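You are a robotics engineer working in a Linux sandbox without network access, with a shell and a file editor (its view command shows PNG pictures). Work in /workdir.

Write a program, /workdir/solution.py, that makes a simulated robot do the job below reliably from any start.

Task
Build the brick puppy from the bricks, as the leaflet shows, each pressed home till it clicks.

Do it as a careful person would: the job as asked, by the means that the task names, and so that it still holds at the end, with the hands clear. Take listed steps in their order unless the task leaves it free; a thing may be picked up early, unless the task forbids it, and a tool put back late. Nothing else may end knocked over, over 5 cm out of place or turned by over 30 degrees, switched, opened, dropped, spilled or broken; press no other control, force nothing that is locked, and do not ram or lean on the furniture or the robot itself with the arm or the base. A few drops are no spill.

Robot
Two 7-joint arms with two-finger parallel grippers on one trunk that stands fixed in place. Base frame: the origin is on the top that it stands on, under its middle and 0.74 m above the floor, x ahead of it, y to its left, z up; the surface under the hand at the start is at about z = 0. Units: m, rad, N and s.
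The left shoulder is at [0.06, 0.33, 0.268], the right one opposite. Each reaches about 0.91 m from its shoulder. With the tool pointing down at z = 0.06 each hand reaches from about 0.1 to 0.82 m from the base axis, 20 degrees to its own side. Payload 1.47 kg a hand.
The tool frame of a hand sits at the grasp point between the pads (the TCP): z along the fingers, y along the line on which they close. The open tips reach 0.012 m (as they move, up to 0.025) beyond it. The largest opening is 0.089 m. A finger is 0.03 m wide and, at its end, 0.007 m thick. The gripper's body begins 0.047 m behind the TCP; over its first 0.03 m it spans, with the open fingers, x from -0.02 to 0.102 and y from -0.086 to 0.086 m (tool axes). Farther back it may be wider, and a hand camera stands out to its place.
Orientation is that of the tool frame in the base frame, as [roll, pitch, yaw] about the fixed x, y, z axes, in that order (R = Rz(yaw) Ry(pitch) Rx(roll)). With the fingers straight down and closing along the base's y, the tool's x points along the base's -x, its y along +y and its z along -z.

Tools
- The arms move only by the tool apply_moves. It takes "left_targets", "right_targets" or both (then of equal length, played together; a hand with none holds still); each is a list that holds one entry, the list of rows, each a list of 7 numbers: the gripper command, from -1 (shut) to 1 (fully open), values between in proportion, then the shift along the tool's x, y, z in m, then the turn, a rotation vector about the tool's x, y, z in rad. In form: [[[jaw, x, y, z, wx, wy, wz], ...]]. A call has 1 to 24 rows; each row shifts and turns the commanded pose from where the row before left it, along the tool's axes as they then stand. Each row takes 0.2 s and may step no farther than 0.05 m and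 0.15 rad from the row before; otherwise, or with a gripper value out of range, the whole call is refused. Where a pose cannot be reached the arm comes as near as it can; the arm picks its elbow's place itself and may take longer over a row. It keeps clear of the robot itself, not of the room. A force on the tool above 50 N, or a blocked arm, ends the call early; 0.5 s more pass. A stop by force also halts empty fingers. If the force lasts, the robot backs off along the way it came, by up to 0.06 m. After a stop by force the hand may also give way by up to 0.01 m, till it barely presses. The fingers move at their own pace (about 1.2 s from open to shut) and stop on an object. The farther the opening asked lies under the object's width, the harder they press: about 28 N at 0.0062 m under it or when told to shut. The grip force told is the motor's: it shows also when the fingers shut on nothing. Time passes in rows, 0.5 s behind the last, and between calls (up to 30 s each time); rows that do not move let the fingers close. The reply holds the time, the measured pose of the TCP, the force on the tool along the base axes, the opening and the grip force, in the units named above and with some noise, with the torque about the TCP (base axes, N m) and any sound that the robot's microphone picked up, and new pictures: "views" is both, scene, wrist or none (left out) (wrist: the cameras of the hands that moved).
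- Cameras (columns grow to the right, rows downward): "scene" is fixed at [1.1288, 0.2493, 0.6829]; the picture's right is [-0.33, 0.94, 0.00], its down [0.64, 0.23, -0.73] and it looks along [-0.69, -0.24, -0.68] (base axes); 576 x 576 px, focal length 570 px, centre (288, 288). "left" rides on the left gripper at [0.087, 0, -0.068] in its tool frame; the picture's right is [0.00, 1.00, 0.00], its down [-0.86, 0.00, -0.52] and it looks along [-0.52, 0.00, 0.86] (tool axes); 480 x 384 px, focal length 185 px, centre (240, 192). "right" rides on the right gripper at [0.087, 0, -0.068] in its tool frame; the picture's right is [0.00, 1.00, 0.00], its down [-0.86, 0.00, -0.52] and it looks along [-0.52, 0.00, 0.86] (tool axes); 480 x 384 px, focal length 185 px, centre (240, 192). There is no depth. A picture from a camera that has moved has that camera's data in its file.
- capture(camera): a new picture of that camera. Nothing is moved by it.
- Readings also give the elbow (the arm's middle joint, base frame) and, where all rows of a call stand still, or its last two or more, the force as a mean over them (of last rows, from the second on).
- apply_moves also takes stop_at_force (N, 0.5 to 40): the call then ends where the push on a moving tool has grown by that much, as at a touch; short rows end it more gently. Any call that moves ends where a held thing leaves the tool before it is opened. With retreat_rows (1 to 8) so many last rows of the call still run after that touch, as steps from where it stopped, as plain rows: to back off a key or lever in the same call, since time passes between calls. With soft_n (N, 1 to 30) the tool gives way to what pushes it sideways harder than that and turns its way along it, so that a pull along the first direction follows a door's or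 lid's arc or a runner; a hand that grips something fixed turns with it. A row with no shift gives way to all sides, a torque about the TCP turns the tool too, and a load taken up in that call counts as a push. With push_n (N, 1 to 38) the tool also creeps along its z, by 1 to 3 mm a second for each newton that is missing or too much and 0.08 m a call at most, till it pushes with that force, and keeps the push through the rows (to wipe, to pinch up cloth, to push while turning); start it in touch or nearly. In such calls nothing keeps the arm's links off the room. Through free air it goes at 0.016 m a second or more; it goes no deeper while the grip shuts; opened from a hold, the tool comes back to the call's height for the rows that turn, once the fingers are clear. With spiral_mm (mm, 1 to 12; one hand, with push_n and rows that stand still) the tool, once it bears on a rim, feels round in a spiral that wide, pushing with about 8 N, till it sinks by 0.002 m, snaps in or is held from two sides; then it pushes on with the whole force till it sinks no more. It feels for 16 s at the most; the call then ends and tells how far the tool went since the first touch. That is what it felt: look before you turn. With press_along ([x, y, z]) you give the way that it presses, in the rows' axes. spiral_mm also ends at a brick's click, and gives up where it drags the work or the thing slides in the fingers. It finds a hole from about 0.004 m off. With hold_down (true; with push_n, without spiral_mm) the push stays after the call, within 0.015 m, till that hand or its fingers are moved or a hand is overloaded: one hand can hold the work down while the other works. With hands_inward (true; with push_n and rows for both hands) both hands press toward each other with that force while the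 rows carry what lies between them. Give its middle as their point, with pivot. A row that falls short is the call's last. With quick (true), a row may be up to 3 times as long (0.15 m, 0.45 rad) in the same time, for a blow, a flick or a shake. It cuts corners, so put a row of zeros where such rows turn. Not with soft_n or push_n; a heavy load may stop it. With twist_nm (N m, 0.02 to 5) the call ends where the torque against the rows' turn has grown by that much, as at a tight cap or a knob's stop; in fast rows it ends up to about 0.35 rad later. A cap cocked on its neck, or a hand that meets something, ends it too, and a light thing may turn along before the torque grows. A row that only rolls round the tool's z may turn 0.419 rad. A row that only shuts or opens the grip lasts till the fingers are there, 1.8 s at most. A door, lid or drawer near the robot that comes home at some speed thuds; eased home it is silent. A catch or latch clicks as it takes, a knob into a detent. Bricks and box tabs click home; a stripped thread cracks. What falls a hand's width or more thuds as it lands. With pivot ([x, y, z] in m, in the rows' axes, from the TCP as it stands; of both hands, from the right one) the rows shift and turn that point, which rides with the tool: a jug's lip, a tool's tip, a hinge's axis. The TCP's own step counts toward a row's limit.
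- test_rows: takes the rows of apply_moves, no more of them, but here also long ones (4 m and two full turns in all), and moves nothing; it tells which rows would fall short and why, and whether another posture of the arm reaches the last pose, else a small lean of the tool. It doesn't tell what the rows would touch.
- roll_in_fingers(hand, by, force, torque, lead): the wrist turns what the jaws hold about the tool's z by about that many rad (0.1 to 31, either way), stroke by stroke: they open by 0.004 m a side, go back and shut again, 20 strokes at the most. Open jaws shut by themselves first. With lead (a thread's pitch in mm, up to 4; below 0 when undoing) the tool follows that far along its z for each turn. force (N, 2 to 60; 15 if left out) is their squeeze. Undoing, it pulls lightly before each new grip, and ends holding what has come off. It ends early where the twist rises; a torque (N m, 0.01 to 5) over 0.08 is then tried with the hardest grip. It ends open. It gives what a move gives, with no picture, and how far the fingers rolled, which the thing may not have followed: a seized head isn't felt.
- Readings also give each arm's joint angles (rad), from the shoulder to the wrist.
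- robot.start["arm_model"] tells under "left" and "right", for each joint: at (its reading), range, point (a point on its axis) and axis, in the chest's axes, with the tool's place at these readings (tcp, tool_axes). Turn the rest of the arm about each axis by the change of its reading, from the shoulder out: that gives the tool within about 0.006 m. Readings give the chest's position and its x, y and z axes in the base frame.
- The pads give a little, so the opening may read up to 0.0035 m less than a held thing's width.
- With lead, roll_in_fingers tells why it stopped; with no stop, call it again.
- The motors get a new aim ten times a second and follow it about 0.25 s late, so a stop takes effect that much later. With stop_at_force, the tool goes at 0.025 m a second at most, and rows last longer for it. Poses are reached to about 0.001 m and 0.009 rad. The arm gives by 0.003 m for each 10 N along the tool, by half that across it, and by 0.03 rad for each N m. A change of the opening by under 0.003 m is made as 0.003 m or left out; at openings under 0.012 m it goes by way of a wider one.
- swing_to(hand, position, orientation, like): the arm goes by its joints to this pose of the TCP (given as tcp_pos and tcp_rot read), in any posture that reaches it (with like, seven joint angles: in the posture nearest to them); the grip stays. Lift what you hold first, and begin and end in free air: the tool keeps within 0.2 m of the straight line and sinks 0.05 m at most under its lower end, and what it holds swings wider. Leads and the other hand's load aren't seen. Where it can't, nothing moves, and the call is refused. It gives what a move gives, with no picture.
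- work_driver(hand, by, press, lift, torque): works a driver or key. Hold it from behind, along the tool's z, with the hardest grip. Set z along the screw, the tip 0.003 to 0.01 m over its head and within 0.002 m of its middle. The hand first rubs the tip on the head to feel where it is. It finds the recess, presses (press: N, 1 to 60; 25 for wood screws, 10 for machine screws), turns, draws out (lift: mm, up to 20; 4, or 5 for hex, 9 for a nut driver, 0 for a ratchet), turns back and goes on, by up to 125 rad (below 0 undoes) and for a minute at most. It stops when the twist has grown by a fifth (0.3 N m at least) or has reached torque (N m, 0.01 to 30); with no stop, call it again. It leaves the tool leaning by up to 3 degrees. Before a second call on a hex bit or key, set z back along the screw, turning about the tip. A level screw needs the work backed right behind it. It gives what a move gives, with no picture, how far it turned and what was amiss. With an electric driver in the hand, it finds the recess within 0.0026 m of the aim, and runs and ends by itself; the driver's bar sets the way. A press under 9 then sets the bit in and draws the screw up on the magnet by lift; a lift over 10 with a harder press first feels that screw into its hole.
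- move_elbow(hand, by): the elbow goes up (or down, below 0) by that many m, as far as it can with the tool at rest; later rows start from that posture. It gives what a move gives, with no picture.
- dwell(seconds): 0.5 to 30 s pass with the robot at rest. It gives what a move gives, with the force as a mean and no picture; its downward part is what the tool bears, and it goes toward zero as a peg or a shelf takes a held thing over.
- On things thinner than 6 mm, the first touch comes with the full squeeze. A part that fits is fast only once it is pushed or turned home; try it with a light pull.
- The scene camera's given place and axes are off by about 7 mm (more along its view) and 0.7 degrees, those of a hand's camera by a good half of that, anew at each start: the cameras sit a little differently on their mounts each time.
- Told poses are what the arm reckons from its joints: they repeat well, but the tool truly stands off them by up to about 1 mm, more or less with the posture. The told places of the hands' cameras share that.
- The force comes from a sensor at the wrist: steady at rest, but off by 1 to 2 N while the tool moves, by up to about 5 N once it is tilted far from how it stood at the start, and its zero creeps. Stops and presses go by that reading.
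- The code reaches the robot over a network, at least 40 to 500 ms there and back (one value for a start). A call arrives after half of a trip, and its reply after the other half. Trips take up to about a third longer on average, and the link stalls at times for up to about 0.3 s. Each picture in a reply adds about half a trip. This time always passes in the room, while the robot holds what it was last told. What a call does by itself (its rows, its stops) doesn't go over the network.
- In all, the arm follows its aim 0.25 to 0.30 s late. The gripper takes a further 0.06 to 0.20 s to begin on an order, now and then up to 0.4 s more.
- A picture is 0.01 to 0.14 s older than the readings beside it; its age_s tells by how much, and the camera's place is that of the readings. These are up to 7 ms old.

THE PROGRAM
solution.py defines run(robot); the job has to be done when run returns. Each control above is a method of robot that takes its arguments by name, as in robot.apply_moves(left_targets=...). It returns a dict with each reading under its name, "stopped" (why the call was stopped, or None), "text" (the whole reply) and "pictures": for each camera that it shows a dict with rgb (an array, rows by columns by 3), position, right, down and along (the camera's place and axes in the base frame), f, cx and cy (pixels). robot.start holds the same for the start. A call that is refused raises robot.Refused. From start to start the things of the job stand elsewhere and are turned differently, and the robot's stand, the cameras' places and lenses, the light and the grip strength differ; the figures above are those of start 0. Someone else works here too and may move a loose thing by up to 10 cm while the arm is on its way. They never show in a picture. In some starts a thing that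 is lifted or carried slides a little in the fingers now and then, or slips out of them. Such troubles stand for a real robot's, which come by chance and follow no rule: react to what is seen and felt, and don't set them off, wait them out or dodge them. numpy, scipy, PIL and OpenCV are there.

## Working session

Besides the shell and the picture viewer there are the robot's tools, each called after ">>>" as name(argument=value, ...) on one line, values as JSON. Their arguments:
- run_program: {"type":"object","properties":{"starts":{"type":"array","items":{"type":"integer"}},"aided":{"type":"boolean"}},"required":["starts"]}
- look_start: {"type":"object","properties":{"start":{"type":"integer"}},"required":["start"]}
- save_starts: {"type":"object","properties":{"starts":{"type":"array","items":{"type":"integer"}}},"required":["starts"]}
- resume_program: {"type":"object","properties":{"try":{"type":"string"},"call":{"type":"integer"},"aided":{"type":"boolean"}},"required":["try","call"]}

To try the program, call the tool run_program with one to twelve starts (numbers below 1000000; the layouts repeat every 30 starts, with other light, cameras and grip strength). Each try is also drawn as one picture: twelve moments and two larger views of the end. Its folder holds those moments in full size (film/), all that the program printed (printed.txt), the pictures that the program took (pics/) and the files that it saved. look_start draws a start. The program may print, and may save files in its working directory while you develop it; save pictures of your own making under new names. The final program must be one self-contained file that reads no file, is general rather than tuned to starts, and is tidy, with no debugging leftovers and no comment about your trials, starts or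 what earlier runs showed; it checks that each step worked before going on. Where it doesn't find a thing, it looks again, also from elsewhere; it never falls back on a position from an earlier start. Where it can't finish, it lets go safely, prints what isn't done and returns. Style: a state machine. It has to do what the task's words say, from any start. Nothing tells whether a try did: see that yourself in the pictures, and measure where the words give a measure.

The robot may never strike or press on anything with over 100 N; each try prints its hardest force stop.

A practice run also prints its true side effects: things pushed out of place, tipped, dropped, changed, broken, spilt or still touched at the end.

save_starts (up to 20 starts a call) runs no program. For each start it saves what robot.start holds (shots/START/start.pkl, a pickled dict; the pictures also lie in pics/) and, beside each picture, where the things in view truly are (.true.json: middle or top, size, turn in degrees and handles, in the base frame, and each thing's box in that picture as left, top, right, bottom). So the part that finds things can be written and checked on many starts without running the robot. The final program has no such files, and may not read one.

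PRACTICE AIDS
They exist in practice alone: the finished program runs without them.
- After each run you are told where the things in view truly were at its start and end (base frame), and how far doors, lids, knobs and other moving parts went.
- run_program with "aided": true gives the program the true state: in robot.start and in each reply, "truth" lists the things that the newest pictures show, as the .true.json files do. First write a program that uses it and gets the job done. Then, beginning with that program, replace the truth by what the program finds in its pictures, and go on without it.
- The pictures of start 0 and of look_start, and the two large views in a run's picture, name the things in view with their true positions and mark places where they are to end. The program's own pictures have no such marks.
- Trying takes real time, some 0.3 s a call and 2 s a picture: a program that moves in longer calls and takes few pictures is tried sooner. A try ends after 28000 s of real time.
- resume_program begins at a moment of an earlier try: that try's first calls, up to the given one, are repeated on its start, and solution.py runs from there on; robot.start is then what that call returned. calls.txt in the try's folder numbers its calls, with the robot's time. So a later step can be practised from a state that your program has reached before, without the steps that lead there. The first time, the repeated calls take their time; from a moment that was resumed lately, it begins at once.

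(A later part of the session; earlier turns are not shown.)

```bash
cd /workdir; cat src/g_job.py
```

```text
# ----------------------------------------------------------------------------------------------
# The job
# ----------------------------------------------------------------------------------------------

SURVEY_HEIGHT = 0.36
ALIGN_HEIGHT = 0.009        # of a part over its home, before it is lowered onto the studs
NEIGHBOUR_GAP = 0.003       # kept from a part beside its place on the way down
HELD_FORCE = 18             # for pressing a part in the fingers
TOP_FORCES = (28, 36)       # for pressing it with the finger tips
OPEN_JAWS = 2 * PITCH + JAW_MARGIN
FINE = np.array([0.0004, 0.0004, 0.0015])
SEAT_TRIALS = 0.001 * np.array([(0, 0, 0), (0, 0, 0), (1, 0, 0), (-1, 0, 0), (0, 1, 0), (0, -1, 0)])
SETBACKS_ALLOWED = 16       # for each part
ROUNDS_ALLOWED = 90


class State(Enum):
    SURVEY = auto()         # look all round from high up
    CHOOSE = auto()         # choose a piece, an arm and a grip for the next step
    SEARCH = auto()         # look elsewhere for what is missing
    INSPECT = auto()        # look from all sides where a piece may lie anyhow
    CALIBRATE = auto()      # find how the hand's camera sits on its mount
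    DRAG_PLATE = auto()     # draw the base plate to where the arms can build on it
    APPROACH = auto()       # go over the piece and look at it closely
    GRASP = auto()
    SET_DOWN = auto()       # put the piece on the table for a better grip
    CARRY = auto()
    ALIGN = auto()          # bring the part just over its studs
    PRESS = auto()          # press it home in the fingers
    PRESS_TOP = auto()      # let go, and press it home with the finger tips
    RETAKE = auto()         # take it off the studs again
    CHECK = auto()          # let go and look at the result
    FIRM = auto()           # press on what is built, where a joint has popped
    RECOVER = auto()        # free the hand after something went wrong
    FINISH = auto()
    DONE = auto()


class Job:
    """The state machine. Each state is a method of the same name that returns the next state."""

    def __init__(self, robot):
        self.robot = robot
        self.arms = [Arm(robot, hand) for hand in ('left', 'right')]
        self.world = World(self.arms)
        self.planner = Planner(self.arms, self.world)
        self.arm, self.last_seen = self.arms[0], np.zeros(3)
        self.plan = self.goal = self.trouble = None
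        self.lifted, self.sights = False, {}
        self.setbacks = self.seatings = self.rounds = self.unheard = 0

    def run(self):
        state = State.SURVEY
        while state is not State.DONE:
            state = self.enter(state)

    def enter(self, state):
        try:
            return getattr(self, state.name.lower())()
        except (self.robot.Refused, ArithmeticError, ValueError, cv2.error) as error:
            if state is State.FINISH:
                return self.report()
            return self.setback(f'{state.name} failed ({error})', State.RECOVER if self.world.room.walls else state)

    @property
    def step(self):
        return LEAFLET_STEPS[len(self.world.built)]

    @property
    def load(self):
        return self.plan.piece.part, self.plan.grip

    @property
    def holding(self):
        return self.arm.jaw == -1 and self.arm.opening > 0.006

    def clicks_due(self):
        """How many of the built parts' clicks are missing. A joint that pops takes back its click."""
        return len(self.world.built) - sum(arm.clicks for arm in self.arms)

    def clicked(self):
        """Whether this step has added a click."""
        return self.clicks_due() < self.unheard

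    def push(self, force):
        """Presses the step's part till no click is missing. Gives the least height of the tool."""
        return self.arm.press(force, lambda: self.clicks_due() < 0, self.step.slant * self.world.plate[:3, 0])

    def advance(self):
        """Counts the step as built."""
        self.world.built.append(self.step)
        self.setbacks = self.rounds = 0
        self.planner.shunned.clear()
        return State.FIRM

    def setback(self, trouble, then=State.RECOVER):
        self.trouble = trouble
        self.setbacks += 1
        return then if self.setbacks <= SETBACKS_ALLOWED else State.FINISH

    def let_go(self):
        self.arm.set_jaws(self.plan.width + JAW_MARGIN)
        self.lifted = False

    def look_at(self, point, height):
        """A view of the point from whichever hand gets there best, or None."""
        reach = self.planner.viewpoint(point, height)
        if not reach:
            return None
        self.planner.shun(reach, 1)
        return self.world.look(reach.arm) if self.planner.travel(reach.arm, reach.joints) else None

    def look_round(self, point, height, arms):
        """Views of the point from up to four sides."""
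        views = []
        for heading in yaw_of(self.arm.tool) + 0.4 * self.setbacks + QUARTER * np.arange(4):
            reach = self.planner.viewpoint(point, height, arms, [heading])
            if reach and self.planner.travel(reach.arm, reach.joints):
                views.append(self.world.look(reach.arm))
        return views

    def measure(self):
        """Looks at the held part and the plate. Gives the tool pose that has the part at home, or None."""
        view, part = self.world.look(self.arm), self.step.part
        held = self.world.held(view, *self.load) if self.holding else None
        plate = None if held is None else self.world.find_plate(view, [(part, held)])
        if plate is None:
            return None
        home = min(part.alike(plate @ self.step.place), key=lambda frame: norm(turn_between(held, frame)))
        return home @ inverse(held) @ self.arm.tool

    def survey(self):
        for arm in self.arms:
            arm.raise_elbow()
            arm.set_jaws(WIDEST)
            arm.rise(SURVEY_HEIGHT + 0.02 * self.setbacks - arm.tool[2, 3])
        views = []
        for arm in self.arms:
            views.append(self.world.look(arm))
            turn = -np.sign(arm.joints[6]) * QUARTER
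            for _ in range(3):
                joints = np.r_[arm.joints[:6], np.clip(wrap(arm.joints[6] + turn), -3, 3)]
                if self.planner.travel(arm, joints):
                    views.append(self.world.look(arm))
        if not self.world.survey(views):
            return self.setback('the table or the leaflet was not found',
                                State.SURVEY if self.setbacks < 2 else State.FINISH)
        return State.CHOOSE

    def choose(self):
        if len(self.world.built) == len(LEAFLET_STEPS):
            return State.FINISH
        self.rounds += 1
        if self.rounds > ROUNDS_ALLOWED:
            return self.setback(f'there was no good grip on the {self.step.part.name}', State.FINISH)
        if self.world.plate_lost:
            return State.SEARCH
        stray = self.world.stray
        if stray and stray.part.matches(stray.pose, self.world.plate @ self.step.place):
            self.world.forget(stray)
            return self.advance()
        if not self.planner.buildable():
            return State.DRAG_PLATE
        plan = self.planner.fetch(self.step)
        if not plan:
            return State.SEARCH
        self.plan, self.arm = plan, plan.pick.arm
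        self.last_seen = plan.piece.pose[:3, 3]
        return State.APPROACH if self.arm.hand in self.world.trims else State.CALIBRATE

    def search(self):
        wanted = BASE if self.world.plate_lost else self.step.part
        sights = self.sights.setdefault(wanted, self.world.likely_places(wanted, self.last_seen))
        while sights:
            self.last_seen, height = sights.pop(0)
            if height is None:
                return State.INSPECT
            view = self.look_at(self.last_seen, height)
            if view:
                self.world.scan(view)
                return State.CHOOSE
        return self.setback(f'the {wanted.name} was not found in reach', State.FINISH)

    def inspect(self):
        world = self.world
        arms = [arm for arm in self.arms if arm.hand in world.trims]
        over_plate = arms and apart(world.plate, pose(self.last_seen)) < 0.14
        views = arms and self.look_round(self.last_seen, max(0.1, over_plate * world.structure_height() + 0.065), arms)
        if len(views) > 1:
            world.inspect(views, self.step.part, self.last_seen)
        return State.CHOOSE

    def calibrate(self):
        arm, world = self.arm, self.world
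        arm.set_jaws(WIDEST)
        views = self.look_round(world.plate[:3, 3], world.structure_height() + 0.09, [arm])
        if world.calibrate(arm.hand, views):
            return State.CHOOSE
        handy = sorted(filter(None, world.pieces + [world.stray]),
                       key=lambda piece: abs(apart(piece.pose, pose(arm.chain.shoulder)) - 0.4))[:3]
        if handy and len(views) < 4:
            piece = handy[self.setbacks % len(handy)]
            views = self.look_round(piece.pose[:3, 3], 0.1, [arm])
            for view in views:
                world.scan(view)
            if world.calibrate(arm.hand, views, piece):
                return State.CHOOSE
        return self.setback(f'the {arm.hand} camera had no clear views to be set by', State.CHOOSE)

    def drag_plate(self):
        touch, shift = self.planner.plate_drag()
        if touch is None:
            return self.setback('the base plate is out of reach', State.FINISH)
        arm = self.arm = touch.arm
        if arm.hand not in self.world.trims:
            return State.CALIBRATE
        arm.set_jaws(SHUT_TIPS)
        if not (self.planner.travel(arm, touch.joints) and arm.slide(touch.goal, 0.005, touch=5)
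                and arm.feel_down(0.014)):
            self.planner.shun(touch)
            return self.setback('the base plate could not be drawn into reach')
        arm.shift(-0.002 * Z)
        arm.shift(shift, 0.006)
        self.world.plate = shifted(self.world.plate, shift)
        return State.RECOVER

    def approach(self):
        arm, pick, piece = self.arm, self.plan.pick, self.plan.piece
        arm.set_jaws(self.plan.width + JAW_MARGIN)
        if not self.planner.travel(arm, pick.joints):
            self.planner.shun(pick)
            return self.setback(f'there was no way to the {self.step.part.name}')
        if piece is self.world.stray:
            return State.GRASP
        visited, piece.visited = piece.visited, True
        self.world.scan(self.world.look(arm))
        if piece in self.world.pieces and piece.part is self.step.part:
            if visited and piece.part.matches(piece.pose, pick.goal @ self.plan.grip):
                return State.GRASP
            if not piece.fresh:
                return State.INSPECT
        plan = None if self.world.plate_lost else self.planner.fetch(self.step)
        if (not plan or plan.pick.arm is not arm or not plan.piece.fresh
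                or abs(plan.pick.joints - arm.joints).max() > 0.35 or apart(plan.pick.goal, arm.tool) > 0.02):
            return State.CHOOSE
        self.plan = plan
        return State.GRASP

    def grasp(self):
        arm, plan, part = self.arm, self.plan, self.plan.piece.part
        goal = plan.pick.goal
        self.sights.clear()
        self.planner.shun(plan.pick, 1)
        arm.set_jaws(plan.width + JAW_MARGIN)
        up = Z - goal[2, 1] * goal[:3, 1]
        if not (arm.slide(shifted(goal, (LOOSE_HEIGHT + 0.01) * up), 0.005, touch=6) and
                arm.slide(shifted(goal, 0.003 * up), 0.005, touch=6)):
            return self.setback(f'something was in the way at the {part.name}')
        if part.height < BRICK_HEIGHT and plan.piece is not self.world.stray:
            if not arm.feel_down(0.014):
                return self.setback('the table was not felt')
            lift = tip_height(part) + tip_depth(plan.width, plan.lean) - tip_depth(arm.opening, plan.lean)
            goal = shifted(goal, (arm.tool[2, 3] + lift - goal[2, 3]) * Z)
        arm.settle(goal, (0.0012, 0.0012, 0.0006))
        arm.set_jaws(0)
        if not self.holding or not (plan.stopover or abs(arm.opening - plan.width) < 0.004):
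            return self.setback(f'the {part.name} was not gripped squarely')
        if not plan.stopover:
            grip = self.world.gripped(self.world.look(arm), plan.piece, plan.pick.goal @ plan.grip)
            if grip is None:
                return self.setback(f'the {part.name} was not between the fingers')
            plan.grip = grip
        self.world.forget(plan.piece)
        self.planner.shunned.pop()
        self.lifted = True
        arm.rise(CARRY_HEIGHT + 0.005)
        return State.SET_DOWN if plan.stopover else State.CARRY

    def set_down(self):
        arm, stopover, part = self.arm, self.plan.stopover, self.plan.piece.part
        if self.holding and self.planner.travel(arm, stopover.joints, self.load):
            arm.slide(shifted(stopover.goal, 0.012 * Z), 0.005, touch=4)
            touched = arm.stopped or arm.feel_down(arm.tool[2, 3] - 0.018)
            if touched and self.holding and arm.tool[2, 3] < stopover.goal[2, 3] + 0.016:
                self.let_go()
                return State.RECOVER
        self.planner.shun(stopover)
        return self.setback(f'the {part.name} could not be set down')

    def carry(self):
        arm, name = self.arm, self.step.part.name
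        for _ in range(4):
            put = self.holding and self.planner.put(arm, self.step, self.plan.grip)
            if not (put and self.planner.travel(arm, put.joints, self.load)):
                if put and not arm.stopped:
                    self.planner.shun(put)
                return self.setback(f'the {name} did not get to its place')
            self.goal = self.measure()
            if self.goal is None:
                return self.setback(f'the {name} slid in the fingers, or its place was not seen')
            if apart(self.goal, arm.tool) < 0.012 and norm(turn_between(arm.tool, self.goal)) < 0.2:
                self.seatings = 0
                return State.ALIGN
        return self.setback('the base plate kept moving')

    def align(self):
        arm, name = self.arm, self.step.part.name
        aside = NEIGHBOUR_GAP * self.world.away_from_neighbour(self.step)
        if arm.tool[2, 3] > self.goal[2, 3] + 0.02:
            if not (arm.slide(shifted(self.goal, aside + (LOOSE_HEIGHT + 0.006) * Z)) and
                    arm.slide(shifted(self.goal, aside + ALIGN_HEIGHT * Z), 0.005, touch=5)):
                return self.setback(f'something was in the way of the {name}')
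        for _ in range(4):
            arm.settle(shifted(self.goal, ALIGN_HEIGHT * Z), FINE)
            self.goal = self.measure()
            if self.goal is None:
                return self.setback(f'the {name} slid in the fingers, or its place was not seen')
            if apart(self.goal, arm.tool) > 0.012:
                arm.rise(CARRY_HEIGHT)
                return self.setback('the base plate was moved', State.CARRY)
            if apart(self.goal, arm.tool) < 0.0006 and norm(turn_between(arm.tool, self.goal)) < 0.025:
                break
        return State.PRESS

    def press(self):
        arm, name, home = self.arm, self.step.part.name, self.goal[2, 3]
        arm.settle(shifted(self.goal, ALIGN_HEIGHT * Z + arm.tool[:3, :3] @ SEAT_TRIALS[self.seatings]), FINE)
        unloaded = arm.force[2]
        if not (arm.feel_down(ALIGN_HEIGHT + 0.002) and self.holding and arm.tool[2, 3] < home + 0.0062):
            return self.setback(f'the {name} did not meet the studs where it should')
        touched = arm.tool[2, 3]
        lowest = self.push(HELD_FORCE)
        if self.clicked() and lowest < home + 0.0015:
            return State.CHECK
        if self.clicked() or lowest < touched - 0.0013 or lowest < home + 0.002:
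            return State.PRESS_TOP
        arm.rise(home + ALIGN_HEIGHT - arm.tool[2, 3])
        if arm.force[2] < unloaded - 0.9:
            arm.feel_down(ALIGN_HEIGHT)
            return State.PRESS_TOP
        self.seatings += 1
        self.goal = self.measure()
        if self.seatings == len(SEAT_TRIALS) or self.goal is None:
            return self.setback(f'the {name} did not go onto its studs')
        return State.ALIGN

    def press_top(self):
        arm, part = self.arm, self.step.part
        self.let_go()
        top = self.goal @ self.plan.grip @ pose(part.full_height * Z)
        home = pose(top[:3, 3] + tip_reach(0) * Z, self.goal[:3, :3])
        for force in TOP_FORCES:
            arm.slide(shifted(home, (ALIGN_HEIGHT + 0.003) * Z))
            arm.set_jaws(SHUT_TIPS)
            arm.settle(shifted(home, ALIGN_HEIGHT * Z), 0.0012)
            proud = np.inf
            if arm.feel_down(ALIGN_HEIGHT + 0.002):
                proud = self.push(force) - home[2, 3]
                arm.wait()
            if proud < 0.002 and self.clicked():
                break
        arm.rise(ALIGN_HEIGHT)
        if proud < (0.002 if self.clicked() else 0.001):
            return State.CHECK
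        return self.setback(f'the {part.name} did not click home', State.RETAKE)

    def retake(self):
        arm = self.arm
        arm.set_jaws(OPEN_JAWS)
        if arm.slide(shifted(self.goal, STUD_HEIGHT * Z), 0.005, touch=5):
            unloaded = arm.force[2]
            arm.set_jaws(0)
            self.lifted = self.holding
            arm.rise(ALIGN_HEIGHT)
            if self.lifted and arm.force[2] < unloaded - 0.9:
                arm.feel_down(ALIGN_HEIGHT + 0.002)
                return State.PRESS_TOP
        return State.RECOVER

    def check(self):
        arm, step, world = self.arm, self.step, self.world
        self.let_go()
        arm.rise(CARRY_HEIGHT + 0.01)
        view = world.look(arm)
        for further in (0.06, 0.1, 0.08, None):
            if view and world.confirm(view, step):
                return self.advance()
            view = further and self.look_at((world.plate @ step.place)[:3, 3], world.structure_height() + further)
        return self.setback(f'the {step.part.name} was not seen in its place')

    def firm(self):
        touches = self.planner.firming_touches() if self.clicks_due() > 0 else ()
        for touch, opening, force in touches:
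            if not touch:
                continue
            arm = self.arm = touch.arm
            on_plate = inverse(self.world.plate) @ touch.goal
            arm.set_jaws(opening)
            if self.planner.travel(arm, touch.joints):
                self.world.find_plate(self.world.look(arm))
                goal = self.world.plate @ on_plate
                arm.settle(shifted(goal, touch.hover[:3, 3] - touch.goal[:3, 3]), 0.001)
                if arm.slide(goal, 0.005, touch=4) and arm.feel_down(0.013):
                    arm.press(force, lambda: self.clicks_due() <= 0)
                arm.rise(touch.hover[2, 3] - arm.tool[2, 3])
            if self.clicks_due() <= 0:
                break
        self.unheard = self.clicks_due()
        return State.CHOOSE

    def recover(self):
        arm, clear = self.arm, self.world.structure_height() + LOOK_HEIGHT
        self.last_seen = arm.tool[:3, 3]
        if arm.jaw == -1 and not self.lifted:
            self.let_go()
        arm.rise(max(0.0, clear + 0.02 - arm.tool[2, 3]))
        if self.lifted and self.holding:
            self.plan.stopover = self.planner.stopover(self.plan, self.plan.lean, self.step)
            return State.SET_DOWN if self.plan.stopover else State.FINISH
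        if self.lifted:
            self.let_go()
        return State.INSPECT

    def finish(self):
        if self.holding:
            self.arm.slide(shifted(self.arm.tool, (0.02 - self.arm.tool[2, 3]) * Z), touch=3)
            self.let_go()
        for arm in self.arms:
            if arm.tool[2, 3] < 0.25:
                arm.rise(0.06)
        return self.report()

    def report(self):
        left = LEAFLET_STEPS[len(self.world.built):]
        if left:
            print(f'Not done, as {self.trouble}. Still to put on: '
                  + ', '.join(f'{step.part.name} (step {step.number})' for step in left) + '.')
        elif self.clicks_due() > 0:
            print(f'The puppy is built, but {self.clicks_due()} of its parts were not heard to click.')
        else:
            print('The puppy is built.')
        return State.DONE


def run(robot):
    Job(robot).run()
```

```bash
cd /workdir; cat src/f_plan.py
```

```text
# ----------------------------------------------------------------------------------------------
# Choosing grips and ways
# ----------------------------------------------------------------------------------------------

LOOK_HEIGHT = 0.07          # over a grasp
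CARRY_HEIGHT = 0.045        # over a place
LOOSE_HEIGHT = 0.026        # that loose parts may have
JAW_MARGIN = 0.014
SHUT_TIPS = 0.004           # the opening for pressing with the finger tips
ASTRIDE = 0.075             # the opening that spans the puppy's head
LEANS = np.array([0, .25, -.25, .5, -.45, -.6, .7, .85, 1.0, 1.12])
SKEWS = (0, .15, -.15, .3, -.3, .45, -.45)
HEADINGS = np.arange(8) * np.pi / 4


def tip_height(part):
    """How far over the part's underside the finger tips stand: over the studs round it, if they can."""
    return {COLLAR: 0.0015, TILE: 0.0025}.get(part, 0.008)


def tip_depth(opening, lean):
    """How far under the TCP the lowest corner of the fingers is."""
    return tip_reach(opening) * np.cos(lean) + FINGER_HALF_WIDTH * abs(np.sin(lean))


def grasp(part, frame, heading, lean=0.0, roll=0.0, higher=0.0):
    """The tool pose that takes a part where it lies, and the part's width between the pads."""
    axes = rot(2, heading) @ rot(0, roll)
    rotation, up = axes @ tool_rotation(0, lean), axes[:, 2]
    corners = apply(frame, part.corners)
    width = np.ptp(corners @ rotation[:, 1])
    pad = np.array([-FINGER_HALF_WIDTH * np.clip(lean / 0.7, -1, 1), 0, tip_reach(width)])
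    position = apply(frame, part.middle) - rotation @ pad
    height = (corners @ up).min() + tip_height(part) + higher + tip_depth(width, lean)
    return pose(position + (height - position @ up) * up, rotation), width


def building_grips(step):
    """The poses of the part in the tool frame with which it can be pressed on."""
    headings = (0, np.pi) if step.part.top == 'slope' else (0,)
    return [inverse(shifted(grasp(step.part, np.eye(4), heading)[0], step.grip_shift * X))
            for heading in headings]


def righting(grip):
    """The lean of the tool that sets a part, so gripped, on its feet, or else flat on a side.

    Gives with it how far that leaves the part from standing, with any miss of the lean counted thrice.
    """
    up = grip[:3, 2]
    wanted = wrap(np.arctan2(up[0], -up[2]) + QUARTER * np.array([0, 1, -1]))
    leans = wanted.clip(LEANS.min(), LEANS.max())
    tilts = np.arccos((up[0] * np.sin(wanted) - up[2] * np.cos(wanted)).clip(-1, 1)) + 3 * abs(leans - wanted)
    return leans[tilts.argmin()], tilts.min()


def cheapest(choices):
    return min(filter(None, choices), key=lambda choice: choice.cost, default=None)


@dataclass(eq=False)
class Plan:
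    """How a piece is taken. With a stopover it is only set down there, to be gripped anew."""
    piece: Piece
    pick: Reach
    grip: np.ndarray        # the piece's pose in the tool frame
    width: float
    cost: float
    lean: float = 0.0
    stopover: Reach = None


class Planner:
    """Finds grips, places and ways for the arms in the world as it is known."""

    def __init__(self, arms, world):
        self.arms, self.world = arms, world
        self.shunned = []

    def shun(self, reach, times=2):
        """Notes a failure at this pose. After two, the pose is passed over."""
        self.shunned += [(reach.arm, reach.goal)] * times

    def other(self, arm):
        return self.arms[arm is self.arms[0]]

    def _reaches(self, space, goals, height):
        """Like Space.reaches; far postures cost more, and poses that have failed are passed over."""
        found = space.reaches(goals, height)
        for i, reach in enumerate(found):
            if reach:
                failures = sum(arm is space.arm and apart(tool, reach.goal) < 0.02 and
                               norm(turn_between(tool, reach.goal)) < 0.2 for arm, tool in self.shunned)
                reach.cost += 0.3 * norm((reach.joints - space.arm.joints) * JOINT_WEIGHTS) + 2 * failures
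                found[i] = reach if failures < 2 else None
        return found

    def _among_pieces(self, arm, width, piece, squeeze):
        """The space for taking this piece; its loose neighbours may be nudged by squeeze."""
        stray = piece is self.world.stray
        boxes = [other.part.box(other.pose) for other in self.world.pieces
                 if other is not piece and apart(other.pose, piece.pose) < 0.25]
        boxes = [(frame, half - squeeze) for frame, half in boxes]
        boxes += [(frame, half - stray * squeeze / 2) for frame, half in self.world.obstacle_boxes(but=piece)]
        return Space(arm, self.world.room, tool_balls(min(width + JAW_MARGIN, WIDEST)), boxes,
                     -0.003 if stray else -np.inf)

    def put(self, arm, step, grip, plate_shift=(0, 0, 0)):
        """The best way to bring the part, so gripped, to its place in the puppy."""
        plate = shifted(self.world.plate, plate_shift)
        turns = (0,) if step.part.top == 'slope' else (0, np.pi)
        goals = [plate @ step.place @ flat(0, 0, turn) @ inverse(grip) for turn in turns]
        found = self._reaches(Space(arm, self.world.room, tool_balls(2 * PITCH + JAW_MARGIN)),
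                              goals, CARRY_HEIGHT)
        for reach in filter(None, found):
            reach.cost += 8 * apart(reach.goal @ CAMERA_MOUNT, plate)
        return cheapest(found)

    def buildable(self, plate_shift=(0, 0, 0)):
        """Whether the places still to fill are all in reach."""
        return all(any(self.put(arm, step, grip, plate_shift)
                       for arm in self.arms for grip in building_grips(step))
                   for step in LEAFLET_STEPS[len(self.world.built):])

    def plate_drag(self):
        """A pose with the shut fingers just over the plate, and a shift that brings it into reach."""
        world = self.world

        def crowding(shift):
            frame, half = BASE.box(shifted(world.plate, shift))
            return sum(max(0.0, 0.06 - box_gap(piece.pose[:3, 3], frame, half)) for piece in world.pieces)

        shifts = [rot(2, heading) @ X * length for heading in HEADINGS for length in (0.045, 0.07, 0.1, 0.14)]
        spots = [(x, y, BASE.full_height + tip_reach(0) + 0.008) for x in (-0.08, 0, 0.08) for y in (-0.04, 0, 0.04)]
        goals = [pose(spot, tool_rotation(heading)) for spot in apply(world.plate, spots) for heading in HEADINGS]
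        for shift in sorted(shifts, key=lambda shift: norm(shift) + 3 * crowding(shift)):
            corners = apply(shifted(world.plate, shift), BASE.corners)
            if not (world.room.on_table(corners, 0.02).all() and leaflet_gap(corners, world.room.leaflet).min() > 0.03
                    and self.buildable(0.6 * shift) and self.buildable(shift)):
                continue
            touches = []
            for arm in self.arms:
                starts = self._reaches(Space(arm, world.room, tool_balls(0), world.obstacle_boxes()),
                                       goals, world.structure_height() + 0.02)
                ends = Space(arm, world.room, tool_balls(0)).reaches([shifted(g, shift) for g in goals], 0.0)
                touches += [start for start, end in zip(starts, ends)
                            if start and end and abs(start.joints - end.joints).max() < 1]
            if touches:
                return min(touches, key=lambda touch: touch.cost + 30 * apart(touch.goal, world.plate)), shift
        return None, None

    def _touch(self, column, top, heading, opening):
        """The best pose that has the finger tips just over this height at a column of the plate, or None."""
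        world = self.world
        spot = apply(world.plate, ((column - 6) * PITCH, 0, top + tip_reach(opening) + 0.009))
        goals = [pose(spot, tool_rotation(yaw_of(world.plate) + heading + turn)) for turn in (0, np.pi)]
        height = world.structure_height() + 0.025 - top
        return cheapest(reach for arm in self.arms if arm.hand in world.trims
                        for reach in self._reaches(Space(arm, world.room, tool_balls(opening)), goals, height))

    def firming_touches(self):
        """Ways to press on what is built: each a pose or None, the jaws' opening and the force.

        The shut tips press over the legs and on the snout. Only one finger of the open jaws gets at the bridge.
        """
        built = self.world.built
        for column in (7, BRIDGE.column, 3, 8.2):
            tops = [step.top for step in built if step.covers(column, 1)]
            if column == BRIDGE.column and BRIDGE in built:
                yield self._touch(column - 0.2 + ASTRIDE / 2 / PITCH, BRIDGE.top, QUARTER, ASTRIDE), ASTRIDE, 9
            elif column != BRIDGE.column and tops:
                yield self._touch(column, max(tops), 0, SHUT_TIPS), SHUT_TIPS, 20

    def direct(self, piece, step, squeeze=0.0):
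        """The best plan that takes the piece straight to its place."""
        if piece is self.world.stray:
            return None
        plans = []
        for arm in self.arms:
            space = self._among_pieces(arm, 2 * PITCH, piece, squeeze)
            for grip in building_grips(step):
                goals = [frame @ inverse(grip) for frame in piece.part.alike(piece.pose)]
                pick = cheapest(self._reaches(space, goals, LOOK_HEIGHT))
                put = pick and self.put(arm, step, grip)
                if put:
                    plans.append(Plan(piece, pick, grip, 2 * PITCH, pick.cost + put.cost))
        return cheapest(plans)

    def _leaning_picks(self, piece, squeeze):
        """Ways to take a piece with a leaning hand, each with the lean that sets it down best."""
        axes = [sign * axis for axis in piece.pose[:3, :3].T if abs(axis[2]) < 0.6 for sign in (1, -1)]
        heights = piece.part.height * np.array((0, 0.2, 0.4) if piece is self.world.stray else (0,))
        for arm, closing, skew, higher in product(self.arms, axes, SKEWS, heights):
            heading, roll = np.arctan2(closing[1], closing[0]) - QUARTER + skew, np.arcsin(closing[2])
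            goals, widths = zip(*(grasp(piece.part, piece.pose, heading, lean, roll, higher) for lean in LEANS))
            if widths[0] > WIDEST - JAW_MARGIN:
                continue
            space = self._among_pieces(arm, widths[0], piece, squeeze)
            for lean, pick in zip(LEANS, self._reaches(space, goals, LOOK_HEIGHT)):
                if pick:
                    grip = inverse(pick.goal) @ piece.pose
                    end, tilt = righting(grip)
                    cost = (pick.cost + 6 * abs(skew) + abs(lean) + abs(end) + 4 * tilt + 15 * widths[0]
                            + 4 * higher / piece.part.height)
                    yield Plan(piece, pick, grip, widths[0], cost, lean), end

    def _free_spots(self, piece):
        """Clear places on the table in easy reach, the best first."""
        world, spots = self.world, GROUND[::6, ::6].reshape(-1, 3)
        spots = spots[world.room.on_table(spots, 0.08)]
        gaps = [norm(spots - other.pose[:3, 3]) - norm(other.part.half) for other in world.pieces
                if other is not piece]
        gaps += [box_gap(spots, *box) for box in world.obstacle_boxes() + world.room.clutter]
        gaps += [leaflet_gap(spots, world.room.leaflet) - 0.04, norm(spots) - 0.15]
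        ranges = np.array([norm(spots - arm.chain.shoulder * [1, 1, 0]) for arm in self.arms])
        gap = np.min(gaps + [ranges.min(0) - 0.2], axis=0)
        cost = (0.5 * norm(spots - piece.pose[:3, 3]) + norm(spots - world.plate[:3, 3])
                + 15 * (0.075 - gap).clip(0) + 5 * (ranges.min(0) - 0.58).clip(0))
        chosen = []
        for i in np.argsort(cost):
            if gap[i] > 0.045 and all(norm(spots[i] - spot) > 0.07 for spot in chosen):
                chosen.append(spots[i])
        return chosen[:20]

    def stopover(self, plan, lean, step):
        """The best way to set the piece down with this lean, where it can be taken anew."""
        arm, part = plan.pick.arm, plan.piece.part
        space = self._among_pieces(arm, plan.width, plan.piece, 0.0)
        for spot in self._free_spots(plan.piece):
            space.boxes = space.boxes + [other.part.box(other.pose) for other in self.world.pieces if
                                         other is not plan.piece and norm(other.pose[:3, 3] - spot) < 0.2]
            goals = []
            for heading in HEADINGS:
                frame = pose(rotation=tool_rotation(heading, lean)) @ plan.grip
                low = min(apply(frame, part.hull)[:, 2].min(), -tip_depth(plan.width, lean) - 0.001)
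                position = np.r_[(spot - apply(frame, part.middle))[:2], -low]
                goals.append(pose(position, tool_rotation(heading, lean)))
            for reach in sorted(filter(None, self._reaches(space, goals, CARRY_HEIGHT)), key=lambda r: r.cost
                                + 0.3 * norm((r.joints - plan.pick.joints) * JOINT_WEIGHTS))[:3]:
                lying = reach.goal @ plan.grip
                if tilt_of(lying) > 0.3 or self.direct(Piece(part, flat(*lying[:2, 3], yaw_of(lying))), step):
                    return reach
        return None

    def relay(self, piece, step, squeeze=0.0):
        """The best plan that brings the piece to a better place, or sets it on its feet."""
        for plan, lean in sorted(self._leaning_picks(piece, squeeze), key=lambda pair: pair[0].cost)[:8]:
            plan.stopover = self.stopover(plan, lean, step)
            if plan.stopover:
                return plan
        return None

    def fetch(self, step):
        """The best plan for any loose piece of the step's kind; a stray comes first."""
        for pieces, squeeze, way in product(([self.world.stray], self.world.pieces), (0.0, 0.006),
                                            (self.direct, self.relay)):
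            plan = cheapest([way(piece, step, squeeze) for piece in pieces if piece and piece.part is step.part])
            if plan:
                return plan
        return None

    def open_space(self, arm, load=None, others=None):
        """The space for travelling, with a load (part, grip) or without."""
        tool = np.vstack([tool_balls(arm.opening)] + ([part_balls(*load)] if load else []))
        floor = max(LOOSE_HEIGHT, self.world.structure_height() * self.world.plate_lost)
        return Space(arm, self.world.room, tool, self.world.obstacle_boxes(), floor, others)

    def viewpoint(self, point, height, arms=None, headings=HEADINGS):
        """The best pose from which a hand's camera looks down at the point."""
        for up, back in ((0, -0.04), (0, 0.02), (0.06, -0.03), (0.06, 0.06), (0.12, 0.14), (0.2, 0.26)):
            goals = [pose(point * [1, 1, 0] + (height + up) * Z - back * rot(2, heading) @ X,
                          tool_rotation(heading)) for heading in headings]
            best = cheapest([reach for arm in arms or self.arms
                             for reach in self._reaches(self.open_space(arm), goals, 0.0)])
            if best:
                return best
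        return None

    def parkings(self, arm, swept):
        """Folded postures of this arm that are clear of the swept balls, the best first."""
        goals = [pose(arm.chain.shoulder + rot(2, bearing) @ (radius, 0, up), tool_rotation(bearing + turn))
                 for bearing in np.arange(-1.8, 1.0, 0.2) * arm.chain.mirror[1]
                 for radius, up in ((0.2, 0.08), (0.26, 0.08), (0.36, 0.08), (0.3, 0.18), (0.42, 0.16))
                 for turn in (np.pi, QUARTER, -QUARTER)]
        found = list(filter(None, self._reaches(self.open_space(arm), goals, 0.0)))
        for reach in found:
            balls = arm.balls(reach.joints[None])[INNER_BALLS:]
            reach.cost += 40 * max(0.0, 0.2 - (ball_gap(balls[:, :3], swept) - balls[:, 3]).min())
        return [reach.joints for reach in sorted(found, key=lambda reach: reach.cost)[:6]]

    def _make_way(self, arm, swept, gap):
        """Parks the arm if it is nearer than this to the swept balls."""
        balls = arm.balls()[INNER_BALLS:]
        if (ball_gap(balls[:, :3], swept) - balls[:, 3]).min() < gap:
            for parking in self.parkings(arm, swept):
                way = self.open_space(arm, others=self.other(arm).balls()).route(arm.joints, parking)
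                if way and all(arm.swing(posture) for posture in way):
                    break

    def travel(self, arm, joints, load=None):
        """Moves the arm to the posture; the other arm makes way first. Tells if it got there."""
        other = self.other(arm)
        for gap in (ARM_GAP + 0.04, 0.25):
            route = self.open_space(arm, load).route(arm.joints, joints)
            if route is None:
                return False
            ends = [arm.joints] + route
            self._make_way(other, arm.balls(np.vstack([np.linspace(a, b, 8) for a, b in zip(ends, route)])), gap)
            route = self.open_space(arm, load, other.balls()).route(arm.joints, joints)
            if route and all(arm.swing(posture) for posture in route):
                return True
            if arm.stopped:
                break
        return False
```

```bash
cd /workdir; cat src/e_world.py
```

```text
# ----------------------------------------------------------------------------------------------
# What is known of the parts on the table
# ----------------------------------------------------------------------------------------------

NEAR = 0.3                  # from a camera, up to which its pictures tell a part's pose well
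COLOUR_WEIGHT = 4
# Spreads of shifts and turns: of the plate from look to look, of a camera on its mount, and of a
# part (in the tool's axes) as it is gripped, as it is held, and once it has slid in the fingers.
PLATE_SPREADS = np.array([0.003, 0.003, 0.0004, 0.0025, 0.0025, 0.03])
MOUNT_SPREADS = np.array([0.005, 0.005, 0.005, 0.008, 0.008, 0.008])
GRIPPED_SPREADS = np.array([0.002, 0.002, 0.0003, 0.005, 0.005, 0.03])
HELD_SPREADS = np.array([0.001, 0.001, 0.0001, 0.002, 0.003, 0.02])
SLID_SPREADS = np.array([0.003, 0.001, 0.003, 0.002, 0.1, 0.02])


@dataclass(eq=False)
class Piece:
    """A loose part."""
    part: Part
    pose: np.ndarray
    doubt: float = np.inf                           # grows with the distance that it was seen from
    fresh: bool = False                             # whether the last scan gave its pose
    visited: bool = False                           # whether a hand has been over it
    scores: dict = field(default_factory=dict)      # for each kind of part that it may be


class World:
    """The room, the base plate with what is built on it, and the loose pieces.

    The pieces stand upright on the table; a stray is one that has come to lie otherwise.
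    """

    def __init__(self, arms):
        self.arms, self.room = arms, Room()
        self.plate, self.plate_doubt, self.built, self.pieces = None, np.inf, [], []
        self.stray, self.trims = None, {}

    def look(self, arm):
        picture = arm.picture()
        balls = robot_balls(self.arms, 0.002 if arm.hand in self.trims else 0.009)
        return View(picture, arm.hand, self.trims.get(arm.hand, np.eye(4)), balls)

    def survey(self, views):
        if not self.room.read(views):
            return False
        for view in views:
            self.scan(view)
        return True

    # The plate and what is built on it

    @property
    def plate_lost(self):
        return self.plate_doubt == np.inf

    def structure(self):
        """The bodies (part, pose) of the plate and the built parts, in the plate's frame."""
        return [(BASE, np.eye(4))] + [(step.part, step.place) for step in self.built]

    def placed_structure(self):
        return [] if self.plate_lost else [(part, self.plate @ place) for part, place in self.structure()]

    def structure_height(self):
        return max(place[2, 3] + part.full_height for part, place in self.structure())

    def obstacles(self, but=None):
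        """The bodies (part, pose) other than the upright pieces."""
        return self.placed_structure() + ([] if self.stray in (None, but) else [(self.stray.part, self.stray.pose)])

    def obstacle_boxes(self, but=None):
        return [part.box(frame) for part, frame in self.obstacles(but)]

    def away_from_neighbour(self, step):
        """The direction away from a built part that the step's part comes to lie against, or zero."""
        sides = [side for side in (1, -1) for other in self.built
                 if other.level == step.level and other.covers(step.column - side * step.length, 0.5)]
        return sum(sides) * self.plate[:3, 0]

    def _doubt(self, view, frame):
        return norm(frame[:3, 3] - view.eye) + NEAR * (view.camera not in self.trims)

    def _table_top(self, view):
        """The pixels that show the table, or what lies on it, steeply enough to be judged."""
        return (self.room.unhidden(view) & self.room.on_table(view.on_level(), 0.008)
                & (view.rays()[..., 2] < -0.35))

    def _fit_plate(self, view, clear, guess, hiders, rough):
        """Gives the plate's fitted pose and the merit of its edges, or None if it is not there."""
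        edges = Edges(view, guess, self.structure(), clear, hiders)
        spreads = PLATE_SPREADS + MOUNT_SPREADS * (view.camera not in self.trims)
        numbers = 0.0
        if rough:
            numbers = fit_edges([edges.outline(view.green)], lambda x: [guess @ twist(x)], spreads, (8, 6, 4))
        frame = guess @ twist(fit_edges([edges], lambda x: [guess @ twist(x)], spreads, start=numbers))
        covered = silhouette(view, BASE, frame)
        wrong = np.sum(clear & ~grown(~covered, 3) & (view.blueness > 0.2) & (view.smooth[..., 1] > 0.5))
        wrong += np.sum(clear & ~grown(covered, 3) & view.green)
        sharp = edges.agreement(frame, OUTER) > 0.25 and (
            edges.agreement(frame, RIM) > 0.15 or norm(frame[:3, 3] - view.eye) > NEAR)
        return (frame, edges.merit(frame)) if sharp and wrong < 0.02 * np.sum(clear & covered) else None

    def _search_plate(self, view, clear, hiders):
        """Fits the plate to whatever green the view shows."""
        ground = view.on_level(np.argwhere(clear & view.green)[:, ::-1], PLATE_HEIGHT)
        if np.sum(norm(ground - view.eye) ** 2) / view.f ** 2 < 0.002:
            return None
        patch = Patch(view, clear * (1.0 * view.green - view.table), np.median(ground, axis=0) * [1, 1, 0], 0.2, 0.003)
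        guesses = [frame for _, place in patch.best_places(BASE, 1.0, np.radians(3))[:1]
                   for frame in BASE.alike(place)]
        if guesses and not self.built:
            guesses = [min(guesses, key=lambda guess: norm(turn_between(guess, self.plate))
                           if self.plate is not None else 0)]
        fits = [self._fit_plate(view, clear, guess, hiders, True) for guess in guesses]
        return max(filter(None, fits), key=lambda fit: fit[1], default=None)

    def find_plate(self, view, hiders=()):
        """Follows the plate, or finds it anew. Gives its pose as this view has it, or None."""
        clear = self._table_top(view)
        share = 0 if self.plate is None else share_seen(view, clear, BASE, self.plate)
        fit = share > 0.2 and self._fit_plate(view, clear, self.plate, hiders, False)
        fit = fit or self._search_plate(view, clear, hiders)
        if not fit:
            if share > 0.5 and view.table[clear & silhouette(view, BASE, self.plate)].mean() > 0.3:
                self.plate_doubt = np.inf
            return None
        doubt = self._doubt(view, fit[0]) / min(1.0, 2 * share_seen(view, clear, BASE, fit[0]) + 0.01)
        if doubt < max(NEAR, self.plate_doubt) or (apart(fit[0], self.plate) > 0.05 * doubt and doubt < 1):
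            self.plate, self.plate_doubt = flat(*fit[0][:2, 3], yaw_of(fit[0])), doubt
        return fit[0]

    def calibrate(self, hand, views, piece=None):
        """Finds how the camera sits on its mount, from views of the plate, or a piece, from several sides."""
        if len(views) < 2:
            return False
        frame = pose(piece.pose[:3, 3]) if piece else self.plate
        bodies = [(piece.part, inverse(frame) @ piece.pose)] if piece else self.structure()
        sightings = [Edges(view, frame, bodies, self._table_top(view)) for view in views]

        def place(x):
            return [view.told @ inverse(view.told @ twist(x[:6])) @ frame @ flat(*x[6:9] + own)
                    for view, own in zip(views, x[9:].reshape(-1, 3))]

        spreads = np.r_[MOUNT_SPREADS, 0.01, 0.01, 0.05, np.tile((0.0004, 0.0004, 0.002), len(views))]
        outlines = [edges.outline(edges.view.foreign > 0 if piece else edges.view.green) for edges in sightings]
        numbers = fit_edges(outlines, place, spreads, OUTLINE_REACHES[2:] if piece else OUTLINE_REACHES)
        numbers = fit_edges(sightings, place, spreads, start=numbers)
        kind, least = (OUTER, 0.35) if piece else (RIM, 0.15)
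        if min(edges.agreement(seen, kind) for edges, seen in zip(sightings, place(numbers))) < least:
            self.find_plate(views[-1])
            return False
        self.trims[hand] = twist(numbers[:6])
        if not piece:
            self.plate, self.plate_doubt = frame @ flat(*numbers[6:9]), NEAR
        return True

    # Loose pieces

    def scan(self, view):
        """Notes what the view shows of the plate and the loose pieces."""
        self.find_plate(view)
        clear = self._table_top(view)
        for part, frame in self.obstacles():
            clear &= ~grown(silhouette(view, part, frame), 2)
        evidence = view.foreign * (clear & ~grown(view.green, 1))
        pixel_areas = (norm(view.on_level() - view.eye) / view.f) ** 2
        wanted = list(dict.fromkeys(step.part for step in LEAFLET_STEPS[len(self.built):]))
        blobs = patches(cv2.morphologyEx(np.uint8(evidence > 0), cv2.MORPH_OPEN, np.ones((2, 2))), 15)
        seen = []
        for piece in self.pieces:
            piece.fresh = False
        while blobs and wanted:
            blob = blobs.pop(0)
            if pixel_areas[blob].sum() < 0.0003:
                continue
            fits = sorted(fit_blob(view, evidence, clear, blob, wanted), key=lambda fit: -fit.merit)
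            while fits and not (fits[0].outer > 0.25 and np.sum(fits[0].mask & blob) > 10):
                fits.pop(0)
            if fits and fits[0].merit > 0:
                seen.append(self._note(view, clear, fits, seen))
                evidence = evidence * ~grown(fits[0].mask, 1)
                blobs = patches(blob & ~grown(fits[0].mask, 2), 15) + blobs
        self.pieces = [piece for piece in self.pieces if piece in seen
                       or self._doubt(view, piece.pose) > max(1.2 * piece.doubt, 1.3 * NEAR)
                       or share_seen(view, clear, piece.part, piece.pose) < 0.8]

    def _note(self, view, clear, fits, seen):
        """Adds these fits of one blob, the best first, to what is known of its piece."""
        best = fits[0]
        middle = pose(apply(best.pose, best.part.middle))
        share = share_seen(view, clear, best.part, best.pose)
        doubt = self._doubt(view, middle) / max(share, 0.01) ** 2
        piece = min((piece for piece in self.pieces if piece not in seen),
                    key=lambda piece: apart(piece.pose, middle), default=None)
        if piece is None or apart(piece.pose, middle) > 0.028:
            if share < 0.6:
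                return None
            piece = Piece(best.part, best.pose)
            self.pieces.append(piece)
        colours = colour_costs(view, best.mask & clear)
        by_part = {fit.part: fit for fit in reversed(fits)}
        scores = {part: fit.merit - COLOUR_WEIGHT * colours[part.colour] for part, fit in by_part.items()}
        most = max(scores.values())
        for part in PARTS:
            score = max(scores.get(part, -np.inf) - most, -40) * min(1.0, NEAR / doubt) ** 2
            piece.scores[part] = 0.8 * piece.scores.get(part, 0.0) + score
        if doubt < max(NEAR, piece.doubt) or (share > 0.8 and apart(piece.pose, best.pose) > 0.04 * doubt):
            piece.part = max(by_part, key=piece.scores.get)
            piece.pose, piece.doubt, piece.fresh = by_part[piece.part].pose, doubt, True
        return piece

    def inspect(self, views, part, near):
        """Scans views of a place from several sides, and looks in them for this part lying anyhow."""
        if self.stray and apart(self.stray.pose, pose(near)) < INSPECTED:
            self.stray = None
        for view in views:
            self.scan(view)
        inspection = Inspection(views, [self._table_top(view) for view in views], part.colour)
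        for body in self.placed_structure():
            inspection.explain(*body)
        uprights = {piece: inspection.fit(piece.part, piece.pose, UPRIGHT_SPREADS)
                    for piece in self.pieces if apart(piece.pose, pose(near)) < 2 * INSPECTED}
        for piece, fit in uprights.items():
            if piece.part is not part and fit.outer > 0.5:
                inspection.explain(piece.part, fit.pose)
            elif fit.outer < 0.3 and apart(piece.pose, pose(near)) < INSPECTED / 2:
                self.forget(piece)
        for _ in range(3):
            fit = inspection.search(part, near, self.structure_height() + 0.05)
            if fit is None:
                break
            inspection.pass_over(part, fit.pose)
            rivals = [piece for piece in uprights if apart(piece.pose, fit.pose @ pose(part.middle)) < 0.022]
            standing = tilt_of(fit.pose) < 0.1 and fit.pose[2, 3] < 0.004
            known = any(piece.doubt < NEAR and (uprights[piece].merit > fit.merit or (standing and piece.part is part))
                        for piece in rivals)
            if not known and fit.outer > 0.45 and inspection.has_colour(fit):
                self.stray = Piece(part, fit.pose)
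                self.pieces = [piece for piece in self.pieces if piece not in rivals]
                for view in views:
                    self.scan(view)
                break

    def forget(self, piece):
        self.pieces = [other for other in self.pieces if other is not piece]
        if self.stray is piece:
            self.stray = None

    def likely_places(self, part, near):
        """Places to look at for a part, each with a height to look from; then all again, with None."""
        alike = sorted((piece for piece in self.pieces if piece.scores.get(part, -99) > -40),
                       key=lambda piece: -piece.scores[part])
        grid = GROUND[::44, ::44].reshape(-1, 3)
        grid = grid[self.room.on_table(grid, 0.02) & (leaflet_gap(grid, self.room.leaflet) > 0)]
        grid = grid[np.argsort(norm(grid - near))]
        sights = [(near, 0.16)] + [(piece.pose[:3, 3], 0.11) for piece in alike] + [(place, 0.18) for place in grid]
        return sights + [(place, None) for place, _ in sights if part is not BASE]

    # The part in the fingers

    def _fit_in_hand(self, view, part, frame, spreads, starts=((0,) * 6,)):
        """Fits the part from each start. Gives the best fit, and its shift and turn in the tool's axes."""
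        middle = pose(apply(frame, part.middle), view.tool[:3, :3])
        clear = np.arange(view.shape[0])[:, None] < np.full(view.shape, GRIPPER_ROW)
        hiders = [body for body in self.placed_structure() if body[1][2, 3] + body[0].height > frame[2, 3] + 0.005]
        edges = Edges(view, middle, [(part, inverse(middle) @ frame)], clear, hiders)
        numbers = max((fit_edges([edges], lambda x: [middle @ twist(x)], spreads, start=start) for start in starts),
                      key=lambda x: edges.merit(middle @ twist(x)) - np.sum((x / spreads) ** 2) / 2)
        moved = middle @ twist(numbers)
        frame = moved @ inverse(middle) @ frame
        mask = silhouette(view, part, frame)
        for body in hiders:
            mask &= ~silhouette(view, *body)
        return Fit(part, frame, edges.merit(moved), edges.agreement(moved, OUTER), mask), numbers

    def gripped(self, view, piece, frame):
        """The pose in the tool frame of a piece that is gripped but still lies there, or None."""
        starts = np.outer(np.arange(-0.006, 0.007, 0.003), np.eye(6)[0])
        fit = self._fit_in_hand(view, piece.part, frame, GRIPPED_SPREADS, starts)[0]
        if fit.outer < 0.3 or not has_colour(view, fit):
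            piece.scores[piece.part] -= 15
            return None
        return inverse(view.tool) @ fit.pose

    def held(self, view, part, grip):
        """The pose of a part that was gripped so, or None if it has slid in the fingers since."""
        fit, numbers = self._fit_in_hand(view, part, view.tool @ grip, HELD_SPREADS)
        starts = [(x, 0, z, 0, pitch, 0) for x, z in ((0, 0), (0, 0.004), (0, 0.008), (-0.003, 0), (-0.006, 0))
                  for pitch in (0, 0.2, -0.2)]
        slid = self._fit_in_hand(view, part, view.tool @ grip, SLID_SPREADS, starts)[0]
        jump = norm(view.project(apply(slid.pose, part.corners)) - view.project(apply(fit.pose, part.corners)))
        if fit.outer < 0.2 or abs(numbers[0]) > 0.0015 or (jump.max() > 3 and slid.merit > 1.15 * fit.merit + 10):
            return None
        return fit.pose

    def confirm(self, view, step):
        """Whether the view shows the step's part in its place."""
        plate = self.find_plate(view, [(step.part, self.plate @ step.place)])
        if plate is None:
            return False
        fit, numbers = self._fit_in_hand(view, step.part, plate @ step.place, HELD_SPREADS)
        return fit.outer > 0.25 and fit.merit > 10 and norm(numbers[:2]) < 0.0025 and has_colour(view, fit)
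```

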